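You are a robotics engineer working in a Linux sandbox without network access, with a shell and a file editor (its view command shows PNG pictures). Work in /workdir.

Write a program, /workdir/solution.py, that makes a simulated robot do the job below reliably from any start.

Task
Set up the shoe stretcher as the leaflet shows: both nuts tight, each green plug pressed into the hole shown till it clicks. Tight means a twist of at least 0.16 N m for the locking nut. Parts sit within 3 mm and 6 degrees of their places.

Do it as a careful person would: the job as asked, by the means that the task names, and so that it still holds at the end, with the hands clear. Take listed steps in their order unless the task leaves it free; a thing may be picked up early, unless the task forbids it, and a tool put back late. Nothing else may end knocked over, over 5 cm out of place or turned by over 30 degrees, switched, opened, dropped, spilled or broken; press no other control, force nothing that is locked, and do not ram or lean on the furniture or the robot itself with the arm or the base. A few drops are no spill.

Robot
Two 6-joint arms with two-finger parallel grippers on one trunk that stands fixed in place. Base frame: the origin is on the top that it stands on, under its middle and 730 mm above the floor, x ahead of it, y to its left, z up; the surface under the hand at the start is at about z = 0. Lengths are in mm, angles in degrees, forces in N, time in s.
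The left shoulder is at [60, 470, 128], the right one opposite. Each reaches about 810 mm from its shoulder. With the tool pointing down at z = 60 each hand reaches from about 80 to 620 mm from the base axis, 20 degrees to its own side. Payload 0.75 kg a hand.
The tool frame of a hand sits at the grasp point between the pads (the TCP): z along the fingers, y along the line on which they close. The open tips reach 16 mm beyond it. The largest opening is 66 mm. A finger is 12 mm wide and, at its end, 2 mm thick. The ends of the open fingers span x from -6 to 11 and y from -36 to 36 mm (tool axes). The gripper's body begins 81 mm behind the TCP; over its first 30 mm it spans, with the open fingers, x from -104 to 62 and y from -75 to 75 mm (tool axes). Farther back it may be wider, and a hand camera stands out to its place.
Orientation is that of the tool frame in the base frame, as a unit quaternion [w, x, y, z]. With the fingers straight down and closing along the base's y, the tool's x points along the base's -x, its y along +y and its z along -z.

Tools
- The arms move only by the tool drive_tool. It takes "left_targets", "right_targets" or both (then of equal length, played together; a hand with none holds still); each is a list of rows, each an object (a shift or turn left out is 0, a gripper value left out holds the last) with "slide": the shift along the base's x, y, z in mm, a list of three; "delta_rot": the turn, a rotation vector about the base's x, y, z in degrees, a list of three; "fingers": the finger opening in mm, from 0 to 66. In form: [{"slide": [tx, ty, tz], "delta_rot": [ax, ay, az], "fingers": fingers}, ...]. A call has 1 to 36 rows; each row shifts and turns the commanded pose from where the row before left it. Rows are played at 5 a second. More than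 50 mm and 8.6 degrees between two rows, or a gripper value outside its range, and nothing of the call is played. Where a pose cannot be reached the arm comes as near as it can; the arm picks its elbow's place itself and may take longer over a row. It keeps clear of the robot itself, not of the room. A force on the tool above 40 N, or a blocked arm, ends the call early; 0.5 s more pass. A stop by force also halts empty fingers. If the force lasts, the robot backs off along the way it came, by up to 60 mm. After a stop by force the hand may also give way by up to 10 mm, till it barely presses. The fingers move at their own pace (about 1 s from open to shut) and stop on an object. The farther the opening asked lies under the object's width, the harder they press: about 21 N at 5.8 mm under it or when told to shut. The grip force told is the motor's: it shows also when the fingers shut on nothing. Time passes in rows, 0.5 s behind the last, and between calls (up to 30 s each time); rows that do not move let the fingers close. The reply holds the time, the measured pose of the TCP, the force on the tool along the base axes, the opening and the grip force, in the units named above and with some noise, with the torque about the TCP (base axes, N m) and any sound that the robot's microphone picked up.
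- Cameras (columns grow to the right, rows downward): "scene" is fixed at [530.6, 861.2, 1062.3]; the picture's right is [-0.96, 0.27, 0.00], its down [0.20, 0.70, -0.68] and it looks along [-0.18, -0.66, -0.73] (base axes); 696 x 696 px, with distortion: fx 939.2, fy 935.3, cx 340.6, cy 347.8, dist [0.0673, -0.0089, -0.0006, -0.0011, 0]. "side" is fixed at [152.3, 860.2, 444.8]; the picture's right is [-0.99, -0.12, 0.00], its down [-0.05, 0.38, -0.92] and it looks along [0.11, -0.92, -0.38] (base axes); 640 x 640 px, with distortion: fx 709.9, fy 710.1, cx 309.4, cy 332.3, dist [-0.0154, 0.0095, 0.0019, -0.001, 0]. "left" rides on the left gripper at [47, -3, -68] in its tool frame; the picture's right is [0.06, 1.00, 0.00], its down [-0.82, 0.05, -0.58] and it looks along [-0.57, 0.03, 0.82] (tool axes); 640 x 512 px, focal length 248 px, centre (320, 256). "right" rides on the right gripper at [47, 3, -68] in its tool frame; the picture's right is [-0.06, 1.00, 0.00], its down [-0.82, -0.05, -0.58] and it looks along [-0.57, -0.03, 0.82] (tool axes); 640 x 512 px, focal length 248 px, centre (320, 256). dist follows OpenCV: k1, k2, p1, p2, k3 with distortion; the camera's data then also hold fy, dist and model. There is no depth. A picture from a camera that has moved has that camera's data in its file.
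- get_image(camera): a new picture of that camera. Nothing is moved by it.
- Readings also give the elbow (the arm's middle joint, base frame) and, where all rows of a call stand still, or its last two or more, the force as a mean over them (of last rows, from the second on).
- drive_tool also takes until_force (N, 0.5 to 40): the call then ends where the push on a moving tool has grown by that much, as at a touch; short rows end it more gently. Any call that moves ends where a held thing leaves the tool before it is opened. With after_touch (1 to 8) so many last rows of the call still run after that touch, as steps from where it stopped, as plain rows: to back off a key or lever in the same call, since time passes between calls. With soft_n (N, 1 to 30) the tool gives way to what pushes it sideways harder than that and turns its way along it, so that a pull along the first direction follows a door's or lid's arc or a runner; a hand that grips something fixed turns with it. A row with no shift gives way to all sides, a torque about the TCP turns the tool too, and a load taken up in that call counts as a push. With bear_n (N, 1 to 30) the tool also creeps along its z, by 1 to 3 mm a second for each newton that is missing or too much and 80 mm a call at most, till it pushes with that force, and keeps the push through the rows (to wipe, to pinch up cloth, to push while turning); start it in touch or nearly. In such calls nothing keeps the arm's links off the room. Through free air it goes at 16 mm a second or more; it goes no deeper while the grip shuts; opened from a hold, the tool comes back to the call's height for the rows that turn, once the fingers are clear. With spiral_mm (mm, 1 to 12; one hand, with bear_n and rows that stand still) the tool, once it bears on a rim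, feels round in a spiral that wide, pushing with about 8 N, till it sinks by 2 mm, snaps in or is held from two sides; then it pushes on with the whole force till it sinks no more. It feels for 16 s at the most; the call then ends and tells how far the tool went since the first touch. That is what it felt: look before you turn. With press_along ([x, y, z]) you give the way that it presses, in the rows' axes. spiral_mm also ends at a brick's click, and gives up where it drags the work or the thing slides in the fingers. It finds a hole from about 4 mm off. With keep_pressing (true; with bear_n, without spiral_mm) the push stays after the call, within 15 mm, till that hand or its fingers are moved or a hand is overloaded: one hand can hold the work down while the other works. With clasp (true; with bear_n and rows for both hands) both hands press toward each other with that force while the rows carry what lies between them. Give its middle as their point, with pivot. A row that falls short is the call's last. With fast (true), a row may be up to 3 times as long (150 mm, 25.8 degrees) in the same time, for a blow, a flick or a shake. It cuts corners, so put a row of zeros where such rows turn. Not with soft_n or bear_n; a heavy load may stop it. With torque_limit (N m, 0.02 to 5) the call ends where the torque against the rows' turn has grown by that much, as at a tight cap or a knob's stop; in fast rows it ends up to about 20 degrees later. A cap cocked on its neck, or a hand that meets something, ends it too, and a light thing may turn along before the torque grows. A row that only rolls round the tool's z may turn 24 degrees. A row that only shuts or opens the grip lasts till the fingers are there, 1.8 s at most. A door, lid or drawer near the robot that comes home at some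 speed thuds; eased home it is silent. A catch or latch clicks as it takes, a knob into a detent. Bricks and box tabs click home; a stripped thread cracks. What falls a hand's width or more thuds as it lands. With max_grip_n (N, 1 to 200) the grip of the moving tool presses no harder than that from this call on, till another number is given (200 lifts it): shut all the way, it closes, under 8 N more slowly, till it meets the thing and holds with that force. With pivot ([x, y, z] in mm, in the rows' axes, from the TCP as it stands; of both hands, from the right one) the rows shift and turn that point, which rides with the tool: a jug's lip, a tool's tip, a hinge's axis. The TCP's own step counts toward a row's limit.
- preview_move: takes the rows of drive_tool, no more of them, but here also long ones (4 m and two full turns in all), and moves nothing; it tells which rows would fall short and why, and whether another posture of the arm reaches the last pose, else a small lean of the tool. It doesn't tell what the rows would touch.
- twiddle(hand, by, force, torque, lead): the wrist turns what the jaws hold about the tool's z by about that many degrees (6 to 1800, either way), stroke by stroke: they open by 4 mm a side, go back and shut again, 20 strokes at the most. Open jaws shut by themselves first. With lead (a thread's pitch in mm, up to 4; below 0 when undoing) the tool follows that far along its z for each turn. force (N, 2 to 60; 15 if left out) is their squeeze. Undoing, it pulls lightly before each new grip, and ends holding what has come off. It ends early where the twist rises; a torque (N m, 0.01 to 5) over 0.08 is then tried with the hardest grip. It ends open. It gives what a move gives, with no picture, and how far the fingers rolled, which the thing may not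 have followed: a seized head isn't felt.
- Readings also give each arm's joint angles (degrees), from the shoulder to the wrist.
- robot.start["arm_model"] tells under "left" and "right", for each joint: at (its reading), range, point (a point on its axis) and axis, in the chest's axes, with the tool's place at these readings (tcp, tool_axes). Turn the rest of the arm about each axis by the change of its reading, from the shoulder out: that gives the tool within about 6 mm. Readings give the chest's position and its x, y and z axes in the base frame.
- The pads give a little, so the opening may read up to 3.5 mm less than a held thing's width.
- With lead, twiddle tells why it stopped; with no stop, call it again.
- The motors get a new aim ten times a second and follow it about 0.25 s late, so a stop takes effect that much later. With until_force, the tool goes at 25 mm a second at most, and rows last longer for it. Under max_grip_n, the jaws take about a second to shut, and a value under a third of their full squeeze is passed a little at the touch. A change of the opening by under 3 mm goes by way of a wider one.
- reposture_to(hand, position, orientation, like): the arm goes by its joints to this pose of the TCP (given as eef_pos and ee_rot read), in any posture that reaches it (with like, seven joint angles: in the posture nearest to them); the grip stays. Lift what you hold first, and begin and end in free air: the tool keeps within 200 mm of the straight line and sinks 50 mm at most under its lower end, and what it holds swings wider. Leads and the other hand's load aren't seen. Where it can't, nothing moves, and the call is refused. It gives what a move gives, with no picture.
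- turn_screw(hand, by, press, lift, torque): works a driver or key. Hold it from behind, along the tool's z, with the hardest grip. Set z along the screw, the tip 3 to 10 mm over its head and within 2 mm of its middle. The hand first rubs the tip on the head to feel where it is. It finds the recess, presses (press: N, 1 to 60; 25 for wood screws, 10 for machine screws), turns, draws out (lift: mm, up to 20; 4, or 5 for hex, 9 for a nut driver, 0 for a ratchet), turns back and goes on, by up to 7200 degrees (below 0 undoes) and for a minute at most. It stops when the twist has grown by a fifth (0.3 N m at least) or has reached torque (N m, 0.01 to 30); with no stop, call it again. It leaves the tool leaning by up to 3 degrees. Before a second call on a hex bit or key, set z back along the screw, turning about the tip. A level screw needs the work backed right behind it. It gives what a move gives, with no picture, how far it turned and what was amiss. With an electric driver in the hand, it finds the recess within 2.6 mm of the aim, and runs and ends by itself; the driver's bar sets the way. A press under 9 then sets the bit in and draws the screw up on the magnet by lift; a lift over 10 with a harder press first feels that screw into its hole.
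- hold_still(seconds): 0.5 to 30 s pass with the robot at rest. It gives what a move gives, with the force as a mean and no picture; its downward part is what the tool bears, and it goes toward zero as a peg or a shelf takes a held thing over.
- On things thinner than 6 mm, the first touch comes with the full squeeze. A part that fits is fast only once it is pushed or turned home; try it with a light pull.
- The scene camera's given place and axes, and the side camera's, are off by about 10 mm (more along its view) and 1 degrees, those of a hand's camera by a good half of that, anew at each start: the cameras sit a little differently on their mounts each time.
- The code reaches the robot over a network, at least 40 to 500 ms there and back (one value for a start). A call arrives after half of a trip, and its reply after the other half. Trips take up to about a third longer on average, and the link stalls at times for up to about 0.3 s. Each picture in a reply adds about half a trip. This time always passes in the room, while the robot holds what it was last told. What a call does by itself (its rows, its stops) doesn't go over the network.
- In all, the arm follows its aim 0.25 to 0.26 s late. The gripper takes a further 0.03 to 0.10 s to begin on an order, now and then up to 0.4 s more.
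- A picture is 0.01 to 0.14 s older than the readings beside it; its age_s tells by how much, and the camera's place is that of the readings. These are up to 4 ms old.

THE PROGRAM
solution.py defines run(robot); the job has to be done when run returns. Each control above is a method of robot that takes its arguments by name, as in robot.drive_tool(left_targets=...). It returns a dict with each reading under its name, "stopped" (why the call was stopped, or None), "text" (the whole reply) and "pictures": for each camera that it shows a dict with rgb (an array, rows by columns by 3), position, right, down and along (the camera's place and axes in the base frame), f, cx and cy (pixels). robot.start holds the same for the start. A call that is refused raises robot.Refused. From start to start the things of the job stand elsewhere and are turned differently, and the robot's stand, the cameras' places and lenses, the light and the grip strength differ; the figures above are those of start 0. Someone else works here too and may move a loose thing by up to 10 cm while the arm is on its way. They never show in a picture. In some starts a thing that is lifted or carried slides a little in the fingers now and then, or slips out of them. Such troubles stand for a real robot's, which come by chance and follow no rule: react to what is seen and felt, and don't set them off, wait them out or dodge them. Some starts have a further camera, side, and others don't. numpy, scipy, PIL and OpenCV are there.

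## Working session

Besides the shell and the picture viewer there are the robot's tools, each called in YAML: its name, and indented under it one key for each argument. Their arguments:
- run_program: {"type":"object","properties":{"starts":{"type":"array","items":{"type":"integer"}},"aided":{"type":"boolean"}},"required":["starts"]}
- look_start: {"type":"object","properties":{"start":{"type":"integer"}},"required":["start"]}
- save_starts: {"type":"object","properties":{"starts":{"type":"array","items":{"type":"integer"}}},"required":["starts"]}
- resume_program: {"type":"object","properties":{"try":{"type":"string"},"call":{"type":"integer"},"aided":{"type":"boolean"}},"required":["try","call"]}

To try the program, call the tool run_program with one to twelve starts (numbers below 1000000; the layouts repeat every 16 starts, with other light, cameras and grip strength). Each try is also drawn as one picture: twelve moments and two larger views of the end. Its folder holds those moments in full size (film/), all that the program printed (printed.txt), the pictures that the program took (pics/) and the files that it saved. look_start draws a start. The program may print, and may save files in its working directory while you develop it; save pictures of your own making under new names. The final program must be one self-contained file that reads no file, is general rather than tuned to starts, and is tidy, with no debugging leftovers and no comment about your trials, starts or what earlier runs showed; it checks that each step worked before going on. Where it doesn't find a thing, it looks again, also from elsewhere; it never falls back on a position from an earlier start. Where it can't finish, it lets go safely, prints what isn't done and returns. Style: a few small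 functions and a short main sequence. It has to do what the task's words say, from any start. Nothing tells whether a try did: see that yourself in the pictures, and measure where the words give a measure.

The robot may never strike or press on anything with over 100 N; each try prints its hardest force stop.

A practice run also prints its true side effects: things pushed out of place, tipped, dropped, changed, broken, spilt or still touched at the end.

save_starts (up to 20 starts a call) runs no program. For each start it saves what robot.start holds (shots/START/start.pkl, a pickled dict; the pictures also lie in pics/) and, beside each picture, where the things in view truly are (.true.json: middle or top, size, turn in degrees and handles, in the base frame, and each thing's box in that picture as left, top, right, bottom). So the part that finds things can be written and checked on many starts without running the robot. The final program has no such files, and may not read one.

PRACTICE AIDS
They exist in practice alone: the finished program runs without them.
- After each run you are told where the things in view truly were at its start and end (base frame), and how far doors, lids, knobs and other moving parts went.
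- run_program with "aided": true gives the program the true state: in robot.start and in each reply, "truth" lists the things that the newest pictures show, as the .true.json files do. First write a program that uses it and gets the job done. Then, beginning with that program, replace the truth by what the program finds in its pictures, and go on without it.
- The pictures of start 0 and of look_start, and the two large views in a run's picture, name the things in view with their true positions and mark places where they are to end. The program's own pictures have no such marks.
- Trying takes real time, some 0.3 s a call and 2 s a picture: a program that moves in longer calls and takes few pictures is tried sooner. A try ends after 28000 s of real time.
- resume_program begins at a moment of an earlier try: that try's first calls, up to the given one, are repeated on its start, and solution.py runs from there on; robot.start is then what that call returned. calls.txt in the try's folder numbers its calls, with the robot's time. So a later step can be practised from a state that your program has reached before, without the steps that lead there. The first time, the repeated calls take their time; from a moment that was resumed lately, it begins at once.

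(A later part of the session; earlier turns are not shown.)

```bash
cd /workdir; cat src/f_find.py src/c_shapes.py
```

```text
# ---------------------------------------------------------------- finding the parts

class Kind:
    """A kind of part.

    `looks`: the colour that gives it away, its body's tint, how much of that it shows at least, and the least support
    at which it counts as seen. `grip`: the point to pinch, how far the fingertips pass it, the width there, how wide
    the fingers open around it, and the tool's lean that shows it best."""

    def __init__(self, name, shape, looks, grip, count=1):
        self.name, self.shape, self.body, self.count, self.round = name, shape, shape[0], count, count > 1
        self.sign, self.tint, self.least, self.needed = looks
        self.pinch, self.overlap, self.width, self.opening, self.lean = grip
        self.ups = [turn(Y, angle)[:3, 2] for angle in (0, 90, 180, 45, 135)] if self.round else [Z, Y, -Y, X, -X, -Z]
        self.skin = along_edges([piece for piece in shape if piece.planes is not None], 4)
        self.points = np.vstack([piece.points for piece in shape])
        self.middle = (self.body.points.min(0) + self.body.points.max(0)) / 2
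        self.size = np.ptp(self.body.points, axis=0).max()

    def resting(self, up, yaw, place):
        """The pose in which it lies on whatever is at that place."""
        T = turn(Z, yaw) @ swing(up, Z) @ shift(*-self.middle)
        return shift(place[0], place[1], FLOOR[cells_of(place)] - apply(T, self.points)[:, 2].min()) @ T


class Thing:
    """A part of some kind at some pose. `support` tells how well it fits the pictures that it was last seen in."""

    def __init__(self, kind, pose, support=0.0, edges=0):
        self.kind, self.pose, self.support, self.middle = kind, pose, support, apply(pose, kind.middle)
        self.seen, self.score, self.tilt = support > kind.needed, (support - kind.needed) * edges, angle_between(pose[:3, 2], Z)

    def fitted(self, pictures, spread, reaches, others=()):
        """The part as the pictures show it, if it is off by about so many mm and degrees and others may hide it."""
        kind, about = self.kind, shift(*self.middle)
        sights = [Sight(picture, kind.shape, inv(picture.camera) @ about, inv(about) @ self.pose,
                        [(other.kind.body, inv(picture.camera) @ other.pose) for other in others], 250) for picture in pictures]
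        fit = Fit(sights, spread_of(*spread), reaches)
        found = about @ fit.correction @ inv(about) @ self.pose
        pixels = [picture.project(apply(found, kind.middle + 0.7 * (kind.body.points - kind.middle))) for picture in pictures]
        colours = np.vstack([picture.sample(uv)[picture.clear(uv)] for picture, uv in zip(pictures, pixels)])
        coloured = len(colours) > 0 and np.percentile(traits(colours) @ kind.tint, 60) > kind.least
        return Thing(kind, found, fit.support if coloured and fit.count > 15 else 0.0, fit.count)

    def squared(self):
        """The same part; if round, with its y axis level, and upright, on its side or upside down if it nearly is."""
        if not self.kind.round:
            return self
        tilt = 90 * round(self.tilt / 90) if abs(self.tilt - 90 * round(self.tilt / 90)) < 7 else self.tilt
        yaw = heading(self.pose[:3, 2]) if tilt % 180 else 0
        squared = copy.copy(self)
        squared.pose, squared.tilt = shift(*self.middle) @ turn(Z, yaw) @ turn(Y, tilt) @ shift(*-self.kind.middle), tilt
        return squared

    def covers(self, point, margin):
        """Whether a point lies over or under the part."""
        corners = apply(self.pose, self.kind.points)[:, :2].astype(np.float32)
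        return cv2.pointPolygonTest(cv2.convexHull(corners), tuple(map(float, point[:2])), True) > -margin


def block_kinds(wood, tint, least, bulge):
    """The heel block, the long toe block and the short one, which bulges to this side."""
    looks = tint, tint, least, 0.7
    return [Kind(f"{wood} heel block", heel_shape(tint), looks, ((0, 0, 18), 8, 52, 66, 0))] + [
        Kind(f"{size} {wood} toe block", toe_shape(length, side, tint), looks, ((-0.43 * length, 18.5 * side, 26), 6, 37.5, 56, 0))
        for size, length, side in (("long", 140, -bulge), ("short", 120, bulge))]


PALE_BLOCKS, DARK_BLOCKS = block_kinds("pale", PALE, 0.05, 1), block_kinds("dark", RED, 0.14, -1)
NUTS = Kind("locking nut", NUT, (BRASS, DARK, -0.015, 0.5), ((0, 0, 10), 5, 29, 44, 0), 2)
PLUGS = Kind("plug", PLUG, (GREEN, GREEN, 0.12, 0.72), ((0, 0, 12.5), 3.5, 20, 35, -15), 4)
FAMILIES = [DARK_BLOCKS, PALE_BLOCKS, [PLUGS], [NUTS]]
WEDGES = [piece.points for piece in BED if piece.tint == YELLOW and piece.points[:, 2].max() > 45]


def patches(kind, pictures, things):
    """Places where the kind's sign stands out, other than on the known things; the clearest first."""
    cells = np.dstack([GRID, FLOOR + (10 if kind.round else 22)])[60:330]
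    known = WEDGES + [apply(thing.pose, thing.kind.points) for thing in things]
    contrast = np.zeros(cells.shape[:2])
    for picture in pictures:
        free = copy.copy(picture)
        clouds = [apply(inv(picture.camera), cloud) for cloud in known]
        free.fingers = picture.fingers | picture.covered([cloud for cloud in clouds if cloud[:, 2].min() > 0], 2)
        pixels = free.project(cells)
        seen = (free.clear(pixels) & (unit(cells - free.camera[:3, 3])[..., 2] < -0.55)).astype(np.float32)
        level = np.zeros_like(seen)
        level[seen > 0] = traits(free.sample(pixels)[seen > 0]) @ kind.sign
        near, wide = (cv2.GaussianBlur(level, (0, 0), k) / (cv2.GaussianBlur(seen, (0, 0), k) + 0.05)
                      for k in np.array([1, 2.5]) * (3 if kind.round else 6))
        contrast = np.maximum(contrast, (near - wide) * seen)
    peaks = (contrast > 0.012) & (contrast == cv2.dilate(contrast, np.ones((13, 13))))
    return cells[peaks][np.argsort(-contrast[peaks])]


def guesses(kind, ups, picture, place):
    """For each way to lie, the part near the place whose outline best fits the colours."""
    steps = np.linspace(-1, 1, 17) * max(0.4 * kind.size, 14)
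    offsets = np.array(list(itertools.product(steps, steps, [0])))
    width = 0.05 * kind.size * picture.f / np.linalg.norm(place - picture.camera[:3, 3]) + 1
    for up in ups:
        for yaw in range(0, 360, 12 if not kind.round else 360 if abs(up[2]) > 0.99 else 30):
            T = kind.resting(up, yaw, place)
            points, normals, tints = outline(picture, kind.shape, inv(picture.camera) @ T, most=60)
            if len(points) < 10:
                yield Thing(kind, T)
                continue
            pixels = picture.project(apply(T, points) + offsets[:, None])
            change = traits(picture.sample(pixels - width * normals)) - traits(picture.sample(pixels + width * normals))
            change = np.where(tints.any(1), (change * tints).sum(2) / 0.04, np.minimum(abs(change[..., 3]), 0.6))
            score = (np.clip(change, -0.5, 1) * picture.clear(pixels)).mean(1)
            yield Thing(kind, shift(*offsets[score.argmax()]) @ T, score.max())


def views_of(place, radius, pictures):
    """The pictures that show most of a place, the best first."""
    def worth(picture):
        shown = picture.clear(picture.project(np.vstack([circle(k * radius, 0) for k in (0.4, 1)]) + place)).mean()
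        sight = picture.camera[:3, 3] - place
        return shown ** 2 * max(unit(sight)[2], 0) * 300 / np.linalg.norm(sight)

    return [picture for picture in sorted(pictures, key=worth, reverse=True) if worth(picture) > 0.15]


def best_fit(kinds, pictures, place, toppled):
    """The part at the place that best fits the pictures, of any of the kinds."""
    fits = []
    for kind in kinds:
        tries = guesses(kind, kind.ups[:6 if toppled or kind.round else 1], pictures[0], place)
        fits += [guess.fitted(pictures, (8, 8, 6, 10, 10, 10), (6, 4, 2.5) if kind.round else (10, 6, 4, 2.5))
                 for guess in sorted(tries, key=lambda guess: -guess.support)[:3]]
    TRIED.append((place, fits))  #D
    return max((fit for fit in fits if fit.covers(place, 5)), key=lambda fit: fit.support, default=Thing(kinds[0], np.eye(4)))


def way_of_lying(kind, pictures, place, others):
    """The round part near the place, lying in the way that best fits close pictures from several sides."""
    fits = [[guess.fitted([picture], (3, 3, 1.5, 8, 8, 8), (6, 4, 2.5), others)
             for guess in guesses(kind, kind.ups, picture, place)] for picture in pictures]
    TRIED.append((place, list(zip(*fits))))  #D
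    best = max(zip(*fits), key=lambda same: sum(fit.score for fit in same))
    return max(best, key=lambda fit: fit.score).squared()


def search(kinds, pictures, things, toppled=False):
    """Add to the things those of the kinds that are still missing and show in the pictures."""
    found = []
    for place in patches(kinds[0], pictures, things)[:25]:
        missing = [kind for kind in kinds if sum(thing.kind is kind for thing in things) < kind.count]
        views = views_of(place, 0.6 * max(kind.size for kind in kinds), pictures)[:2]
        if missing and views and not any(thing.covers(place, 5) for thing in things):
            best = best_fit(missing, views, place, toppled)
            if best.seen and not any(thing.covers(best.middle, 0) for thing in things):
                (things if best.support > 0.82 else found).append(best)
    for thing in sorted(found, key=lambda thing: -thing.support):
        count = sum(other.kind is thing.kind for other in things)
        if count < thing.kind.count and not any(other.covers(thing.middle, 0) for other in things):
            things.append(thing)
TRIED = []  #D
# ---------------------------------------------------------------- the shapes of things

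def box(x0, x1, y0, y1, z0, z1, chamfer=0.0):
    c = chamfer
    return np.array([*itertools.product((x0, x1), (y0, y1), (z0, z1 - c)),
                     *itertools.product((x0 + c, x1 - c), (y0 + c, y1 - c), (z1,))], float)


def circle(radius, z, sides=20):
    angles = np.linspace(0, 2 * np.pi, sides + 1)
    return np.c_[radius * np.cos(angles), radius * np.sin(angles), np.full(sides + 1, z)]


def lathe(profile, sides=20):
    return np.vstack([circle(radius, z, sides)[1:] for radius, z in profile])


def along_edges(solids, spacing):
    """Points about `spacing` apart on the edges of convex pieces."""
    points = np.vstack([np.linspace(*solid.ends.swapaxes(0, 1), 24).reshape(-1, 3) for solid in solids])
    return points[np.unique(np.rint(points / spacing), axis=0, return_index=True)[1]]


def station_shape(y):
    wedge = [(x, y + side * half, z) for x, half in ((-60, 2.7), (-20.5, 7)) for side in (1, -1) for z in (40, 48.5)]
    return [Solid(box(-99, 133, y - 39.7, y + 39.7, 28, 40), YELLOW, 60),
            Solid(box(85, 105, y - 5.8, y + 5.8, 40, 78, 2)),
            Solid(lathe([(4, 78), (4, 93), (3, 94)], 12) + [95, y, 0]),
            Solid(box(-70, -20, y + 20, y + 28, 40, 48, 2)),
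            Solid(box(-70, -20, y - 28, y - 20, 40, 48, 2)),
            Solid(wedge, YELLOW, 60),
            Solid(lathe([(3.8, -20), (3.8, 50)], 8)[:, [2, 0, 1]] + [0, y, 44.5], DARK)]


BED = [Solid(box(-140, 140, -135, 135, 12, 28, 2), BLUE), *station_shape(72), *station_shape(-72)]
RACK_HOLES = [(-110, y) for y in (240, 300, -240, -300)]
BOARD = [Solid(box(-125, -95, y - 50, y + 50, 12, 22), YELLOW) for y in (270, -270)]
BOARD += [Mark(circle(4, 22, 12) + [x, y, 0], Z, DARK) for x, y in RACK_HOLES]
BOARD += [Mark([(-152, -406, 12), (-152, 406, 12), (152, 406, 12), (152, -406, 12), (-152, -406, 12)], Z, BLUE, 88)]
FURNITURE = np.array([(-155, 155, -420, 420, 12), (-155, 155, 406, 420, 24), (-155, 155, -420, -406, 24),
                      (-125, -95, 220, 320, 22), (-125, -95, -320, -220, 22), (-140, 140, -135, 135, 28),
                      *[(x0, x1, y - half, y + half, top) for y in (72, -72) for x0, x1, half, top in
                        ((-99, 133, 40, 40), (-70, -20, 28, 48), (-20, 50, 4, 48), (85, 105, 6, 94))]], np.float32)
GRID = np.stack(np.meshgrid(np.arange(-450, 400, 2.0), np.arange(-750, 750, 2.0), indexing="ij"), -1)
FLOOR = np.max([top * ((GRID > (x0, y0)) & (GRID < (x1, y1))).all(-1) for x0, x1, y0, y1, top in FURNITURE], 0)


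def cells_of(points):
    """The rows and columns of the grid's cells under the points."""
    index = np.rint((np.asarray(points)[..., :2] - GRID[0, 0]) / 2).astype(int)
    return tuple(np.moveaxis(np.clip(index, 0, np.subtract(FLOOR.shape, 1)), -1, 0))


def heel_shape(tint):
    """The origin lies under the slot, and the round side points along x."""
    arc = np.radians(np.linspace(-90, 90, 9))
    plan = np.r_[[(-32, 25.6), (-32, -25.6)], np.c_[4.1 + 27.9 * np.cos(arc), 25.6 * np.sin(arc)]]
    points = [(1.8 + scale * x, scale * y, z) for z, scale in ((0, 0.965), (5.6, 1.01), (29, 0.96), (40, 0.805)) for x, y in plan]
    slot = [(10.5 * a, 6.3 * b, 40) for a, b in ((1, 1), (1, -1), (-1, -1), (-1, 1), (1, 1))]
    return [Solid(points, tint, 50), Mark(slot, Z, DARK, inside=(0, 0, 40))]


def toe_holes(length, bulge):
    """The far and the near hole."""
    return np.array([(-43, 16 * bulge, 40.6), (-85, 16 * bulge, 33)]) - [(0, 0, 1.3), (0, 0, 3)] * np.array(length < 130)


def toe_shape(length, bulge, tint):
    """The origin lies at the foot of the back end of the flat side, and the toe points along -x."""
    ribs = [(0, 31.1, 51.7), (0.12, 33.8, 49), (0.25, 36.2, 44.7), (0.4, 37.7, 41.6), (0.55, 38, 38.7), (0.7, 35.6, 34.3),
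            (0.82, 30.4, 30), (0.92, 22.4, 25.6), (0.97, 14.3, 22.6), (1, 6.8, 17.6)]
    section = [(0, 0), (0, 1), (0.32, 1), (0.65, 0.953), (0.867, 0.828), (0.962, 0.657), (1, 0.29), (0.99, 0)]
    points = [(-length * along, bulge * width * a, height * b) for along, width, height in ribs for a, b in section]
    return [Solid(points, tint, 50)] + [Mark(circle(5.7, 0, 12) + hole, Z, DARK, 50) for hole in toe_holes(length, bulge)]


NUT = [Solid(lathe([(14.7, 4.5), (14.7, 14), (13.5, 16)], 24), PLAIN, 50), Solid(lathe([(8.2, 0), (8.2, 4.5)], 12), YELLOW),
       Mark(circle(6.7, 16.2), Z, YELLOW), Mark(circle(4.4, 16.2), Z, DARK),
       Mark(circle(8.2, 0), -Z, YELLOW), Mark(circle(4.4, 0), -Z, DARK)]
PLUG = [Solid(lathe([(9.9, 6.8), (9.9, 15.4), (9.1, 17.3), (7, 20.2), (3, 21.8)]), GREEN, 70),
        Solid(lathe([(2.9, 0), (2.9, 7)], 10))]

FINGER_EDGE = np.array([(17.4, 18.1, -25), (8.6, 1, 16.3), (8.6, 0, 16.3), (-1.5, 0, 16.3), (-23.6, 6.2, -45)])
FINGER_PIECES = [np.r_[FINGER_EDGE, [(-1.5, 1, 16.3), (-23.6, 27, -45), (19, 5, -32), (19, 21, -32)]],
                 np.array([(x, y, z) for x, z in ((18, -28), (29, -40), (32, -52), (27, -66), (-30, -66), (-24, -45))
                           for y in (5 - (z + 28) / 10, 21 - (z + 28) / 2.2)]),
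                 box(-30, 27, 8, 42, -81, -62)]


def finger_edges(opening):
    lines = []
    for side in (1, -1):
        line = (FINGER_EDGE + [0, opening / 2, 0]) * [1, side, 1]
        inside = np.array([0, side * (opening / 2 + 14), -30])
        lines += [Mark(part, (1, 0, -1), DARK, 170, inside) for part in (line[:2], line[2:])]
    return lines


def finger_clouds(opening):
    return [(piece + [0, opening / 2, 0]) * [1, side, 1] for piece in FINGER_PIECES for side in (1, -1)]
```

```bash
cd /workdir; ls runs | tail -8; grep -v "final" runs/018_start44/log.txt | cut -c1-190 | head -150
```

```text
015_start31
016_start18
016_start26
017_start32
018_start34
018_start36
018_start42
018_start44
      look#3 left sup 0.82 n 341 [-0.8 -1.1 -0.1  0.1 -0.3 -0.1] moving 0.32
      look#5 right sup 0.80 n 471 [-1.  -1.5  0.5 -0.4  0.   0. ] moving 0.46
      look#6 right sup 0.81 n 343 [-1.5 -0.3  0.9  0.2 -0.5  0.1] moving 0.42
      look#8 left sup 0.85 n 333 [-0.9  0.8 -1.  -0.1  0.1  0. ] moving 1.15
      look#9 left sup 0.85 n 248 [ 3.  -2.2 -3.7  0.1  0.1 -0. ] moving 0.11
      look#10 left sup 0.84 n 423 [-3.   1.2 -0.3 -0.3 -0.5 -0.3] moving 0.11
  survey 0 [('long dark toe block', 30.0, -188.0, 37.0, 1.01), ('short dark toe block', 152.0, -290.0, 37.0, 0.95), ('dark heel block', 62.0, -354.0, 33.0, 0.82), ('long pale toe block', 30.
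CHECK 0 call 41 cpu 36
  move t72 pale heel block left [ 2.3  0.7  1.6 15. ] [ 64. 354.  28.] -> [95. 72. 40.] tilt 1
      look#15 left sup 0.96 n 276 [-0.2  1.8  0.3  0.1  0.3  0.4] moving 0.36
    #15 pale heel block sup 0.00 at [ 61.3 359.    8.5] t1 d [-0.7  5.1  0.2  0.2  0.  -3.3] | true [55.2 -4.9  3.5] t0 y-89
  TROUBLE the pale heel block is not where it was
  survey 0 [('pale heel block', 118.0, 354.0, 31.0, 0.72)]
  move t138 pale heel block left [ 2.1  0.6  1.6 15. ] [118. 354.  31.] -> [95. 72. 40.] tilt 1
    #18 pale heel block sup 0.77 at [116.2 354.1  11.6] t1 d [ 0.4  0.6  0.3  0.4 -0.4  1.2] | true [ 0.1 -0.4  0.4] t0 y-89
    #19 pale heel block sup 0.78 at [116.7 354.1  11.8] t1 d [ 0.4  0.   0.2  0.1 -0.6 -0.6] | true [-0.1 -0.3  0.2] t0 y-89
    at [-1.2  0.7 -1.7  0.5  0.4  0.1]
    shut [-1.2  0.6 -1.7  0.5  0.4  0.1] open 51.0 grip 32.8 F [-2.9  1.8  2.7]
      look#20 left sup 0.90 n 219 [-0.6 -0.4 -0.9  0.1  0.  -0. ] moving 0.62
    #20 held sup 0.70 d [ 0.3 -0.2  0.5  0.5  0.2 -0.2] off [-2.2  0.5 74.6  0.4 -0.1  0.2] | true [-0.6 -0.4 -0.7] t1 y-89
      look#21 left sup 0.88 n 225 [-0.  -0.4  0.1  0.  -0.  -0. ] moving 0.42
    #21 held sup 0.73 d [-0.2 -0.1  0.   0.2 -0.3 -0.2] off [-1.6  3.4 57.7  1.3  0.8  0.2] | true [-0.5  0.  -0.7] t2 y-89
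      lower [-1.6  3.5 57.7  1.3  0.8  0.2] F -3.9
      lower [ 0.5 -1.7 57.6  0.4  0.3 -0.4] F -2.1
      lower [-0.7  0.7 53.6  1.2  0.8  0. ] F 2.2
      lower [-2.6  0.8 48.5  1.6  1.3 -0.1] F 1.9
      lower [ 0.  -0.9 45.3  1.4  1.  -0.2] F 2.0
      lower [-2.   0.7 43.3  2.1  1.3  0. ] F -2.8
      lower [-0.1 -1.2 39.9  1.7  1.2 -0.5] F 2.0
      lower [ 0.7 -1.3 35.6  1.8  1.3 -0.2] F -1.4
      lower [ 0.4 -0.9 34.2  2.4  1.2 -0.1] F -7.0
      lower [ 0.1 -0.7 34.1  2.6  1.2  0. ] F -6.5
      lower [-0.1 -1.2 34.1  3.   0.8 -0.1] F 6.9
      lower [-0.6 -0.7 33.8  3.5  0.4  0.1] F 5.0
      lower [-0.8 -0.3 32.5  3.9  0.1 -0.1] F -4.3
      lower [-0.7 -0.5 32.2  4.5 -0.4 -0. ] F 5.6
    peck (0, 0) gap 32.2 open 51.0 grip 32.8 F [  8.4 -15.4   5.6]
    down [ 0.2 -0.5 13.6  4.2 -0.8  0.3] open 51.0 grip 32.8 F [ 1.5 -4.3 14. ]
      look#22 left sup 0.89 n 327 [ 0.3 -0.6  0.3 -0.1 -0.1 -0. ] moving 0.85
    #22 pale heel block sup 0.73 at [94.4 72.1 42.2] t1 d [-0.6  0.1  2.2 -0.7  0.2 -0. ] | true [-0.2 -0.3 -2.2] t0 y-90
GOAL pale heel block True t207
CHECK 1 call 122 cpu 43
  move t115 dark heel block right [ 0.  0.  0. -0.] [  62. -354.   33.] -> [ 95. -72.  40.] tilt 1
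    #23 dark heel block sup 0.89 at [  59.9 -355.5   11.6] t1 d [-0.4 -1.1 -1.6 -0.6  1.  -0.1] | true [ 0.3 -0.7  0.4] t0 y-90
    #24 dark heel block sup 0.88 at [  59.6 -355.    12. ] t0 d [-0.3  0.6  0.4  0.7  0.  -0.2] | true [ 0.6 -1.  -0. ] t0 y-90
    at [-0.7 -0.1 -1.4  0.2  0.4 -0.1]
    shut [-0.3  0.4 -1.4  0.2  0.3 -0.4] open 50.9 grip 32.7 F [0.5 0.5 3.1]
    #25 held sup 0.84 d [-0.2  0.1 -0.2 -0.2 -0.   0.2] off [-0.6 -0.7 74.1 -0.2 -0.  -0.2] | true [-0.2 -0.3 -0.1] t0 y-90
    #26 held sup 0.86 d [-0.   0.1  0.1 -0.1 -0.   0. ] off [-0.8 -0.2 59.2 -0.1  0.1 -0.1] | true [-0.   0.1 -0.2] t0 y-90
      lower [-0.8 -0.1 59.2 -0.1  0.1 -0.1] F 2.0
      lower [ 0.5  0.2 55.9  0.1 -0.1 -0.3] F -1.3
      lower [ 0.3  0.  54.7 -0.2  0.1 -0.3] F 2.3
      lower [ 0.4  0.1 50.4 -0.4  0.3 -0.3] F 0.0
      lower [ 0.1 -0.1 47.2 -0.6  0.7 -0.4] F -1.1
      lower [-0.1 -0.4 43.8 -0.8  0.9 -0.4] F -1.8
      lower [-0.  -0.4 43.5 -0.8  0.9 -0.4] F 0.6
      lower [-0.2 -0.6 41.8 -1.   1.  -0.4] F 1.6
      lower [ 1.2 -0.7 37.4 -1.2  1.2 -0.2] F 0.6
      lower [-0.1 -0.  35.8 -0.7  1.7 -0.3] F -0.4
      lower [-0.1  0.  35.1 -0.8  1.8 -0.3] F 0.9
      lower [-0.  -0.2 32.4 -0.9  2.  -0.4] F 2.8
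    peck (0, 0) gap 32.4 open 50.9 grip 33.1 F [1.2 1.  2.8]
    down [-0.3 -0.2  1.2 -1.3  2.2 -0.3] open 50.9 grip 33.3 F [2.2 1.4 8.7]
    #27 dark heel block sup 0.81 at [ 95.5 -71.8  39.5] t0 d [ 0.5  0.2 -0.5 -0.1 -0.1  0.2] | true [ 0.7 -0.3  0.5] t0 y-90
GOAL dark heel block True t253
CHECK 2 call 163 cpu 44
      look#30 right sup 0.55 n 320 [-0.  -0.5 -0.7  0.   0.  -0. ] moving 0.37
    #30 locking nut sup 0.82 at [  -9.2 -389.    11.6] t0 d [-1.  -2.   3.9] | true [1.2 0.  0.4] t0 y-118
  move t276 locking nut right [ 0.4  0.4  0.  -0. ] [  -9. -389.   22.] -> [ 95. -72.  87.] tilt 0
    #31 locking nut sup 0.74 at [  -9.2 -389.6   11.1] t0 d [-0.  -0.7 -0.5] | true [1.2 0.7 0.9] t0 y-118
    #32 locking nut sup 0.65 at [  -9.2 -390.    10.9] t1 d [ 0.1 -0.4 -0.2] | true [1.1 1.1 1.1] t0 y-118
    at [-0.5  0.1 -0.9  0.3 -0.   0.3]
    shut [-0.7 -0.1 -1.4  0.3  0.1 -0. ] open 27.4 grip 33.1 F [2.1 0.4 5.6]
      look#33 right sup 0.79 n 264 [-0.9  2.8 -0.1 -0.   0.   0. ] moving 0.31
    #33 held sup 0.72 d [ 0.1  0.  -0.7  0.1  0.7 -0.1] off [-2.1  2.  28.7 -0.4  0.4  0.4] | true [ 0.  -1.  -0.7] t1 y-163
      look#34 right sup 0.79 n 223 [-0.   0.2  0.5 -0.  -0.  -0. ] moving 0.35
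    #34 held sup 0.74 d [ 0.   0.  -0.3  0.  -0.4  0. ] off [-1.1  0.  12.5  0.1  0.2 -0.1] | true [ 0.1 -1.  -0.5] t0 y-163
      lower [-1.1  0.  12.5  0.1  0.2 -0.1] F 1.1
      lower [-1.2  0.9 11.   0.3  0.5 -0.2] F 1.6
      lower [-0.8 -0.2  8.1 -0.   0.5 -0.1] F -1.4
      lower [ 0.9 -0.3  7.7 -0.3  0.   0.4] F 0.8
      lower [-0.   0.5  5.1  0.2  0.6 -0.3] F -0.7
      lower [ 0.1  0.4  2.6 -0.1  0.8 -0.3] F 0.3
    peck (0, 0) gap 2.6 open 26.8 grip 32.8 F [-2.9 -2.1  0.3]
      look#35 right sup 0.81 n 338 [ 0.  -0.1  0.1 -0.  -0.  -0. ] moving 0.53
    #35 locking nut sup 0.69 at [ 95.3 -71.9  89. ] t1 d [0.1 0.1 2. ] | true [ 0.9 -0.1 -1. ] t0 y-159
CHECK 2 call 210 cpu 51
  tighten right lean 0 [  40.   34.   63.    4.   83. -160.]
      look#36 right sup 0.83 n 265 [-0.1  0.1 -0.2 -0.  -0.  -0. ] moving 0.41
      look#37 right sup 0.86 n 420 [-1.3 -0.3 -0.2 -0.   0.1 -0.1] moving 0.37
    axis [-0.16  0.22  0.34  0.17 -0.27  0.11]
    stroke 0 0 [ 0.5  0.2  0.4  0.2 -0.2  0.1]
      spun [-0.9  0.9 -3.6] twist 0.07 open 29.3 grip 8.8 F [1.7 1.7 3. ]
      look#38 right sup 0.85 n 350 [-0.2  0.3  0.7  0.1 -0.2  0.1] moving 0.53
    #38 locking nut sup 0.64 at [ 95.2 -72.   88.4] t1 d [-0.1 -0.1 -0.6] | true [ 1.  -0.1 -1.4] t0 y-114
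    stroke 1 314.50881854799184 [ 0.2  0.6  0.5 -0.4 -0.1 -0.1]
      spun [-0.4  1.8  1.2] twist 0.05 open 29.4 grip 8.7 F [5.  4.7 0.1]
      look#39 right sup 0.84 n 356 [-0.3  0.2  0.1 -0.  -0.   0.1] moving 0.45
    #39 locking nut sup 0.67 at [ 95.1 -71.9  87.3] t1 d [-0.1 -0.  -1.1] | true [ 1.1 -0.1 -1.3] t0 y-67
    stroke 2 628.9366886637137 [-0.1 -1.  -2.4 -0.8 -0.4 -0.3]
      spun [-1.2  0.6 -3.7] twist 0.02 open 29.6 grip 9.1 F [-2.4 -1.1  2.4]
      look#40 right sup 0.87 n 351 [-0.   0.1 -0.1 -0.  -0.   0. ] moving 0.53
    #40 locking nut sup 0.62 at [ 95. -72.  86.] t1 d [-0.1 -0.1 -1.2] | true [ 1.2 -0.  -2. ] t0 y-21
    stroke 3 943.5682135936436 [-0.3 -0.5  1.8 -0.1 -0.  -0. ]
      spun [-1.3 -0.   3.9] twist 0.03 open 27.5 grip 9.0 F [11.   9.3  2.2]
      look#41 right sup 0.84 n 366 [ 0.1 -0.3  0.1  0.  -0.  -0. ] moving 0.34
    #41 locking nut sup 0.66 at [ 94.9 -72.1  85.1] t1 d [-0.  -0.1 -0.9] | true [ 1.2  0.1 -2.1] t0 y50
    stroke 4 1258.501881667335 [ 0.7  0.8 -0.4 -0.6 -0.5 -0.4]
      spun [-0.4  2.3 -1. ] twist 0.05 open 27.2 grip 8.5 F [5.9 4.3 5.4]
      look#42 right sup 0.86 n 352 [-0.1  0.3  0.2  0.  -0.   0. ] moving 0.48
    #42 locking nut sup 0.66 at [ 94.8 -72.1  83.7] t1 d [-0.1  0.  -1.4] | true [ 1.3  0.1 -1.7] t0 y96
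    stroke 5 1573.009363199211 [ 0.4 -0.6 -0.3 -0.7 -0.2  0.3]
      spun [-0.7  2.1 -0.6] twist 0.08 open 27.5 grip 7.5 F [-1.   0.2 -0.1]
      look#43 right sup 0.87 n 351 [-0.  -0.  -0.2 -0.  -0.   0. ] moving 0.30
    #43 locking nut sup 0.68 at [ 94.9 -72.2  82.9] t1 d [ 0.1 -0.  -0.9] | true [ 1.2  0.1 -1.9] t0 y141
    stroke 6 1887.771142977288 [-0.2 -0.7  0.1 -1.  -0.1 -0.1]
      spun [-1.4  1.2 -0.8] twist 0.03 open 27.3 grip 8.2 F [-2.5 -2.4  0.5]
      look#44 right sup 0.87 n 350 [ 0.1 -0.2  0.1 -0.  -0.  -0. ] moving 0.33
    #44 locking nut sup 0.65 at [ 94.7 -72.2  81.9] t1 d [-0.1  0.  -1. ] | true [ 1.4  0.1 -0.9] t0 y-61
    stroke 7 2089.447910556971 [ 0.3 -0.1  0.2 -0.9 -0.   0.1]
   [264 drive_tool t424] stopped in row 32 (right hand): the torque grew by the amount asked; the commanded pose is now the measured one
      look#45 right sup 0.88 n 350 [-0.1  0.1 -0.  -0.  -0.   0. ] moving 0.36
    #45 locking nut sup 0.59 at [ 94.8 -72.2  81.7] t1 d [ 0.   0.  -0.3] | true [ 1.3  0.1 -1.7] t0 y-152
    stroke 8 2186.1629209438033 [ 0.2 -1.1 -0.3 -0.8  0.1  0.1]
   [290 drive_tool t455] stopped in row 3 (right hand): the torque grew by the amount asked; the commanded pose is now the measured one
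      look#46 right sup 0.86 n 354 [ 0.  -0.   0.1  0.  -0.   0. ] moving 0.52
    #46 locking nut sup 0.63 at [ 94.8 -72.3  81.5] t1 d [ 0.  -0.1 -0.1] | true [ 1.3  0.2 -1.5] t0 y-172
    stroke 9 2206.6125355626905 [-0.1 -0.1 -0.1 -0.7  0.2 -0.1]
   [316 drive_tool t486] stopped in row 13 (right hand): the torque grew by the amount asked; the commanded pose is now the measured one
    turned 2232.8819489714824
      look#47 right sup 0.89 n 278 [ 0.5 -0.1 -0.9 -0.1  0.2 -0.1] moving 0.58
    #47 locking nut sup 0.66 at [ 94.7 -72.4  80.9] t1 d [-0.1 -0.1 -0.6] | true [ 1.4  0.2 -0.9] t0 y162
GOAL locking nut True t493
CHECK 3 call 323 cpu 54
      look#48 right sup 0.78 n 238 [ 2.2  0.1  3.2  0.3  0.  -0.2] moving 2.05
      look#49 right sup 0.95 n 272 [-1.1  0.7 -3.3 -0.3  0.   0.2] moving 0.73
    #50 locking nut sup 0.82 at [-165.   184.2   15.1] t90 d [-15.6   1.    1.6] | true [ 1.  -1.2 -1.1] t90 y87
  move t215 locking nut left [15.2  3.   3.2 45. ] [-175.  184.   15.] -> [  0. 336.  12.] tilt 90
    #51 locking nut sup 0.57 at [-163.7  183.    13.6] t89 d [ 1.3 -0.8 -1.4] | true [-0.3 -0.4  0.3] t90 y87
    #52 locking nut sup 0.55 at [-163.4  183.3   13.8] t90 d [0.3 0.2 0.2] | true [-0.6 -0.6  0.1] t90 y87
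    at [-0.2  0.1  0.8 -0.1 -0.1 -0.5]
    shut [-0.3  1.1 -0.6  0.1 -0.1 -0.2] open 26.7 grip 33.0 F [ 0.2 -1.6  2.4]
    #53 held sup 0.57 d [ 0.3 -0.1  0.6 -0.3  1.1 -0.2] off [ 0.4  0.3 21.9 -0.8  0.7  0. ] | true [ 0.5 -1.5  1.1] t1 y128
    #54 held sup 0.55 d [ 0.2  0.1  0.2 -0.2  0.7 -0.1] off [ 0.5  0.5  6.9 -0.3  0.2 -0. ] | true [ 0.5 -1.5  1.1] t2 y128
      lower [ 0.5  0.5  6.9 -0.3  0.2 -0. ] F 1.6
      lower [ 1.6 -0.8  5.4 -0.3 -0.4  0.2] F 2.6
      lower [ 0.1 -1.   3.9 -0.5 -0.   0.2] F 1.4
      lower [ 0.5 -0.8  1.7 -0.3  0.   0. ] F 1.3
      lower [-0.1 -0.4  0.4 -0.2  0.3  0.2] F 2.6
    peck (0, 0) gap 0.4 open 26.7 grip 33.3 F [-0.6  0.3  2.6]
```

```bash
cd /workdir; grep -v "final\|lower \|look#" runs/018_start44/log.txt | cut -c1-190 | tail -n +97 | head -70; echo ======; grep -v "final\|lower \|look#\|spun\|stroke" runs/018_start36/log.txt | cut -c1-170 | grep -i "move\|GOAL\|TROUBLE\|stopped\|tighten\|peck\|turned"
```

```text
CHECK 3 call 422 cpu 69
  tighten left lean 8 [ 49.  46.  41.   3.  83. 160.]
    axis [-0.34 -0.79 -0.1  -0.22 -0.27  0.01]
    stroke 0 0 [ 0.3  0.1 -1.7  0.2  0.1  0. ]
      spun [-2.  -0.9  2.6] twist 0.03 open 27.5 grip 9.2 F [ -8.    6.1 -11. ]
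    #66 locking nut sup 0.60 at [94.2 71.6 87.1] t1 d [-0.1 -0.  -0.4] | true [ 0.7  0.4 -0.1] t0 y-2
    stroke 1 315.2098571729274 [-0.6 -0.  -2.4  0.2  0.3  0. ]
      spun [-0.5 -2.6 -6. ] twist 0.06 open 27.4 grip 8.9 F [ 2.4 -3.5  1.8]
    #67 locking nut sup 0.59 at [94.2 71.5 86.5] t1 d [-0.  -0.1 -0.6] | true [ 0.7  0.6 -0.5] t0 y45
    stroke 2 629.8035717437492 [ 0.5  0.1  1.3  0.3 -0.3  0.3]
      spun [-1.1 -1.7  2.9] twist 0.05 open 27.5 grip 7.8 F [ 4.6 -6.9  0.4]
    #68 locking nut sup 0.63 at [94.2 71.2 85.6] t0 d [-0.1 -0.2 -0.9] | true [ 0.8  0.8 -0.6] t0 y89
    stroke 3 944.4206163876497 [-0.8  0.1 -4.2  0.2  0.3  0.1]
      spun [-0.5 -2.5 -5.4] twist 0.05 open 27.4 grip 9.2 F [ 10.2 -13.    5.7]
    #69 locking nut sup 0.52 at [94.1 71.2 83.9] t1 d [-0.   0.1 -1.7] | true [ 0.8  0.7 -0.9] t0 y-45
    stroke 4 1259.3754845025967 [ 0.2 -0.3  2.9 -0.2 -0.  -0.2]
      spun [-0.4 -1.4  4.4] twist 0.05 open 27.3 grip 9.0 F [ 1.9 -1.4  0.9]
    #70 locking nut sup 0.66 at [94.1 71.2 82.8] t1 d [-0. -0. -1.] | true [ 0.8  0.7 -0.8] t0 y-1
    stroke 5 1573.7646394509056 [-0.  -0.3 -4.7  0.   0.2 -0.3]
      spun [-1.3 -1.7 -4.3] twist 0.04 open 27.4 grip 8.5 F [-2.9  2.4  0.7]
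   [473 drive_tool t731] stopped in row 8 (left hand): the force on the tool passed its limit at 40 N (the readings are from after the stop); the commanded pose is now the measured one
    #71 locking nut sup 0.61 at [95.  71.5 81. ] t0 d [ 0.8  0.3 -1.9] | true [-0.   0.4  0. ] t0 y46
   [479 drive_tool t745] stopped in row 5 (left hand): the arm was blocked (hand on something outside); the commanded pose is now the measured one
    stroke 6 1888.6426872212064 [27.4 27.1  6.6 -4.1  4.3 30.6]
   [484 drive_tool t752] left hand out of reach, approached as far as the arm can: row 1 (row 1: joint 6 at its end (1 is at the shoulder); short by 1.0 mm and 17.0 degrees)
      spun [19.6 19.7  6.1] twist -0.03 open 0.2 grip 3.2 F [ 7.7 -7.   1.8]
    #72 locking nut sup 0.58 at [94.7 71.5 80.8] t2 d [-0.6  0.1 -0.2] | true [ 0.5  0.4 -0.8] t0 y-53
   [491 drive_tool t763] stopped in row 4 (left hand): the arm was blocked (hand on something outside); the commanded pose is now the measured one
    stroke 7 1888.8713208215522 [28.6 27.3  4.8 -1.5  1.3  1.4]
      spun [18.4 18.8  7.6] twist -0.02 open 0.0 grip 0.8 F [ 1.5 -1.6  0. ]
    #73 locking nut sup 0.50 at [94.5 71.6 79.6] t2 d [-0.3  0.2 -1.2] | true [0.8 0.2 0.4] t0 y-83
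  TROUBLE the locking nut is not where it was
GOAL locking nut False t777
======
  move t73 pale heel block left [ 8.6  2.4  6.2 35. ] [ 62. 356.  32.] -> [95. 72. 40.] tilt 1
    peck (0, 0) gap 30.6 open 50.5 grip 32.6 F [ 1.8 -4.2  2.2]
GOAL pale heel block True t154
  move t100 dark heel block right [ 0.  0.  0. -0.] [  62. -356.   32.] -> [ 95. -72.  40.] tilt 1
    peck (0, 0) gap 29.9 open 51.1 grip 33.2 F [-3.4 -3.2  0.1]
GOAL dark heel block True t217
  move t240 locking nut right [ 0.6  0.6  0.  -0. ] [ -79. -347.   21.] -> [ 95. -72.  87.] tilt 0
    peck (0, 0) gap 1.6 open 27.2 grip 32.7 F [-2.8 -2.2  0.3]
  tighten right lean 0 [  37.   27.   76.    1.   76. -160.]
   [247 drive_tool t394] stopped in row 25 (right hand): the torque grew by the amount asked; the commanded pose is now the measured one
   [276 drive_tool t433] stopped in row 20 (right hand): the torque grew by the amount asked; the commanded pose is now the measured one
    turned 2215.9364733259413
GOAL locking nut True t444
  move t450 locking nut right [  1.9   0.9   1.  -15. ] [-102.  194.   22.] -> [95. 72. 87.] tilt 0
    peck (0, 0) gap 2.2 open 27.0 grip 32.8 F [-2.6 -1.9  1.2]
  tighten right lean 6 [  49.   46.   42.    0.   85. -160.]
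   [406 drive_tool t652] stopped in row 26 (right hand): the torque grew by the amount asked; the commanded pose is now the measured one
   [436 drive_tool t688] stopped in row 5 (right hand): the torque grew by the amount asked; the commanded pose is now the measured one
   [464 drive_tool t721] stopped in row 4 (right hand): the torque grew by the amount asked; the commanded pose is now the measured one
    turned 2207.203927609987
GOAL locking nut True t728
```

```bash
cd /workdir; for s in 34 36 42 44; do echo "== $s"; grep "final\|stopped\|tighten" runs/018_start$s/log.txt | awk '/final/{printf "%s/%s/%s ", $7,$5,$(NF-7)=="open"?$(NF-6):""; g=$0; next}{print ""; print substr($0,1,60)}' | cut -c1-330; grep "shut" runs/018_start$s/log.txt | head -1 | sed 's/.*open/open/'; done
```

```text
== 34

  tighten right lean 0 [  46.   43.   47.   -0.   89. -160.]

   [265 drive_tool t460] stopped in row 35 (right hand): the
0.14/0.9/28.8 0.20/1.6/28.8 0.25/1.5/28.7 0.13/1.2/ 0.16/1.4/28.3 0.14/1.0/28.2 0.13/0.8/28.2 0.08/0.9/28.1 -0.06/-0.1/27.8 0.05/0.1/ -0.01/0.4/27.2 0.06/0.8/27.1 0.00/0.2/27.3 0.10/0.8/27.2 0.15/1.1/ 0.17/1.2/26.6 0.26/1.6/26.6 0.27/2.1/26.9 0.37/2.5/26.9 0.41/2.6/26.9 
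   [293 drive_tool t499] stopped in row 3 (right hand): the 
0.02/0.3/27.2 0.06/0.8/ 0.08/0.7/27.2 0.11/1.2/27.2 0.21/1.5/ 0.20/1.6/27.1 0.26/1.9/26.5 0.31/1.9/26.5 0.38/2.4/26.5 0.44/2.7/26.9 0.45/3.2/26.9 
  tighten left lean 2 [ 47.  45.  43.  -3.  90. 160.]

   [412 drive_tool t738] stopped in row 31 (left hand): the 
0.11/0.8/26.7 0.16/0.9/26.7 0.06/0.8/26.7 0.07/0.8/26.7 0.08/0.8/26.7 0.03/0.5/26.7 0.06/0.3/26.7 0.04/0.6/ 0.02/0.6/ 0.06/0.5/ 0.04/0.3/ 0.09/0.3/26.7 0.06/0.3/26.7 0.10/0.8/ 0.04/0.6/ 0.03/0.7/26.7 0.06/0.5/ 0.03/0.6/ 0.03/0.4/26.7 0.05/0.2/26.7 
   [438 drive_tool t778] stopped in row 12 (left hand): the 
0.12/0.8/ 0.20/1.5/27.0 0.25/1.6/27.0 0.28/2.0/26.5 0.38/2.4/26.5 0.41/2.8/26.5 0.50/3.1/26.9 
open 51.1 grip 33.1 F [ 0.6 -1.   7.8]
== 36

  tighten right lean 0 [  37.   27.   76.    1.   76. -160.]

   [247 drive_tool t394] stopped in row 25 (right hand): the
0.13/0.7/ 0.13/1.3/ 0.17/1.4/ 0.15/1.1/ 0.19/1.1/28.6 0.21/1.3/28.6 0.20/1.1/28.6 0.20/1.5/28.6 0.20/1.3/ 0.24/1.6/ 0.08/0.7/ 0.09/0.7/28.6 0.04/-0.0/ 0.10/0.5/ 0.11/0.5/ 0.09/0.6/28.6 0.02/0.2/ 0.08/0.8/ 0.07/0.7/28.6 0.07/0.1/ 
   [276 drive_tool t433] stopped in row 20 (right hand): the
0.12/0.8/ 0.26/1.5/ 0.30/2.1/ 0.38/2.6/27.0 0.45/2.8/ 0.48/3.3/ 
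  tighten right lean 6 [  49.   46.   42.    0.   85. -160.]

   [406 drive_tool t652] stopped in row 26 (right hand): the
0.17/0.7/29.1 0.15/1.3/29.1 0.17/1.0/29.1 0.05/0.6/29.1 0.02/0.6/29.1 0.07/0.7/29.1 0.10/0.7/ 0.08/0.6/29.1 0.07/0.7/ 0.06/0.8/29.1 0.08/0.7/29.1 0.05/0.6/29.1 0.05/0.3/29.1 0.04/0.2/29.1 0.08/0.5/29.1 0.05/0.4/29.1 0.04/0.4/29.1 0.01/0.5/29.1 0.06/0.4/ 0.08/0.1/29.1 
   [436 drive_tool t688] stopped in row 5 (right hand): the 
0.08/0.6/28.2 0.09/0.7/ 0.10/0.8/ 0.11/0.9/ 0.11/1.1/ 0.08/0.6/ 0.09/0.8/ 0.11/1.1/28.1 0.11/0.9/28.1 0.12/0.8/ 0.13/1.0/ 0.10/0.6/ 0.12/0.8/ 0.13/1.1/27.9 0.08/0.8/27.8 0.10/0.9/27.8 0.08/0.6/ 0.09/0.7/27.6 0.04/0.7/27.1 0.06/0.3/27.0 
   [464 drive_tool t721] stopped in row 4 (right hand): the 
0.20/1.1/28.3 0.27/2.0/28.3 0.48/2.8/ 
open 50.5 grip 33.2 F [-1.8  1.8  1.3]
== 42

  tighten right lean 0 [  43.   36.   60.   -5.   86. -160.]

   [252 drive_tool t412] stopped in row 3 (right hand): the 
0.17/0.8/28.7 0.26/1.5/ 0.26/1.6/28.7 0.19/1.3/28.6 0.21/1.5/ 0.00/-0.1/ 0.07/0.4/27.9 0.11/0.7/ 0.17/1.1/27.8 0.12/0.9/27.8 0.13/0.8/ 0.13/0.7/ 0.08/0.8/ 0.03/0.1/27.1 0.10/0.5/ 0.10/0.6/27.0 0.11/1.2/ 0.20/1.5/26.9 0.29/1.7/ 0.30/1.8/26.8 
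   [281 drive_tool t446] stopped in row 3 (right hand): the 
0.10/0.9/ 0.20/1.7/ 0.24/1.7/28.7 0.09/0.7/ 0.16/1.0/ 0.23/1.3/28.3 0.22/1.4/28.3 0.22/1.5/28.2 0.17/1.3/28.1 0.15/1.0/27.8 0.10/0.9/27.6 0.07/0.8/ 0.14/0.9/ 0.05/0.4/ 0.10/0.5/27.1 0.14/0.8/27.1 0.16/1.0/27.1 0.21/1.3/27.0 0.27/1.6/27.0 0.33/1.9/26.7 
   [307 drive_tool t477] stopped in row 3 (right hand): the 
0.05/0.8/28.3 0.04/0.5/ 0.09/0.7/28.1 0.20/1.4/28.1 0.26/1.5/ 0.23/1.5/28.0 0.18/1.5/28.1 0.20/1.3/ 0.14/1.1/28.1 0.15/0.9/27.6 0.14/1.0/27.4 0.10/0.7/27.3 0.09/1.0/ 0.04/0.8/27.3 0.06/0.3/27.1 0.07/0.7/26.9 0.12/1.1/26.8 0.15/1.2/ 0.18/1.4/26.7 0.25/1.7/26.7 
   [333 drive_tool t508] stopped in row 3 (right hand): the 
0.10/0.6/ 0.17/1.5/ 0.30/1.8/28.5 0.27/1.7/28.4 0.22/1.8/28.4 0.27/1.6/28.3 0.21/1.5/28.2 0.17/1.0/27.8 0.18/1.1/ 0.12/1.0/27.7 -0.03/0.0/27.4 0.09/0.6/27.4 0.12/0.6/27.1 0.10/0.7/27.0 0.13/0.8/26.9 0.17/0.8/26.8 0.17/1.2/26.8 0.24/1.5/26.8 0.27/1.7/26.6 0.30/2.2/26.6 
   [359 drive_tool t540] stopped in row 3 (right hand): the 
0.14/0.8/ 0.22/1.6/ 0.27/2.0/ 0.25/2.2/28.4 0.20/1.7/27.9 0.20/1.3/27.8 0.20/1.3/28.2 0.23/1.5/28.0 0.18/1.4/27.9 0.09/1.1/27.8 0.13/0.7/27.4 0.08/0.9/27.3 0.11/0.7/ 0.10/0.8/26.9 0.17/1.0/26.8 0.15/1.1/26.7 0.21/1.1/ 0.19/1.6/26.7 0.28/1.6/26.7 0.29/2.1/26.7 
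open 50.8 grip 33.0 F [ 3.1 -2.1  3.5]
== 44

  tighten right lean 0 [  40.   34.   63.    4.   83. -160.]

   [264 drive_tool t424] stopped in row 32 (right hand): the
0.12/0.9/28.7 0.16/1.0/28.7 0.17/1.2/28.7 0.20/1.2/28.7 0.17/1.6/28.7 0.20/1.4/ 0.23/1.4/ 0.24/1.5/28.7 0.27/1.5/ 0.25/1.8/ 0.29/1.8/ 0.30/2.2/ 0.27/1.8/ 0.26/2.0/ 0.34/2.0/ 0.27/1.7/28.7 0.33/2.0/ 0.23/2.0/ 0.05/0.3/ 0.19/1.1/28.0 
   [290 drive_tool t455] stopped in row 3 (right hand): the 
0.11/0.9/29.0 0.24/1.8/29.0 0.07/0.5/ 0.03/0.4/29.0 0.03/0.5/29.0 0.10/0.4/29.0 0.07/0.9/29.0 0.08/0.7/29.0 0.05/0.4/29.0 0.03/0.3/29.0 0.09/0.1/29.0 0.04/0.3/29.0 0.03/0.3/29.0 0.04/0.3/29.0 0.04/0.5/29.0 0.07/0.3/29.0 0.05/0.5/ 0.06/0.4/29.0 0.02/0.2/29.0 0.08/0.5/29.0 
   [316 drive_tool t486] stopped in row 13 (right hand): the
0.23/1.2/27.0 0.36/2.2/27.0 0.50/3.1/ 
  tighten left lean 8 [ 49.  46.  41.   3.  83. 160.]

   [473 drive_tool t731] stopped in row 8 (left hand): the f

   [479 drive_tool t745] stopped in row 5 (left hand): the a

   [491 drive_tool t763] stopped in row 4 (left hand): the a
open 51.0 grip 32.8 F [-2.9  1.8  2.7]
```

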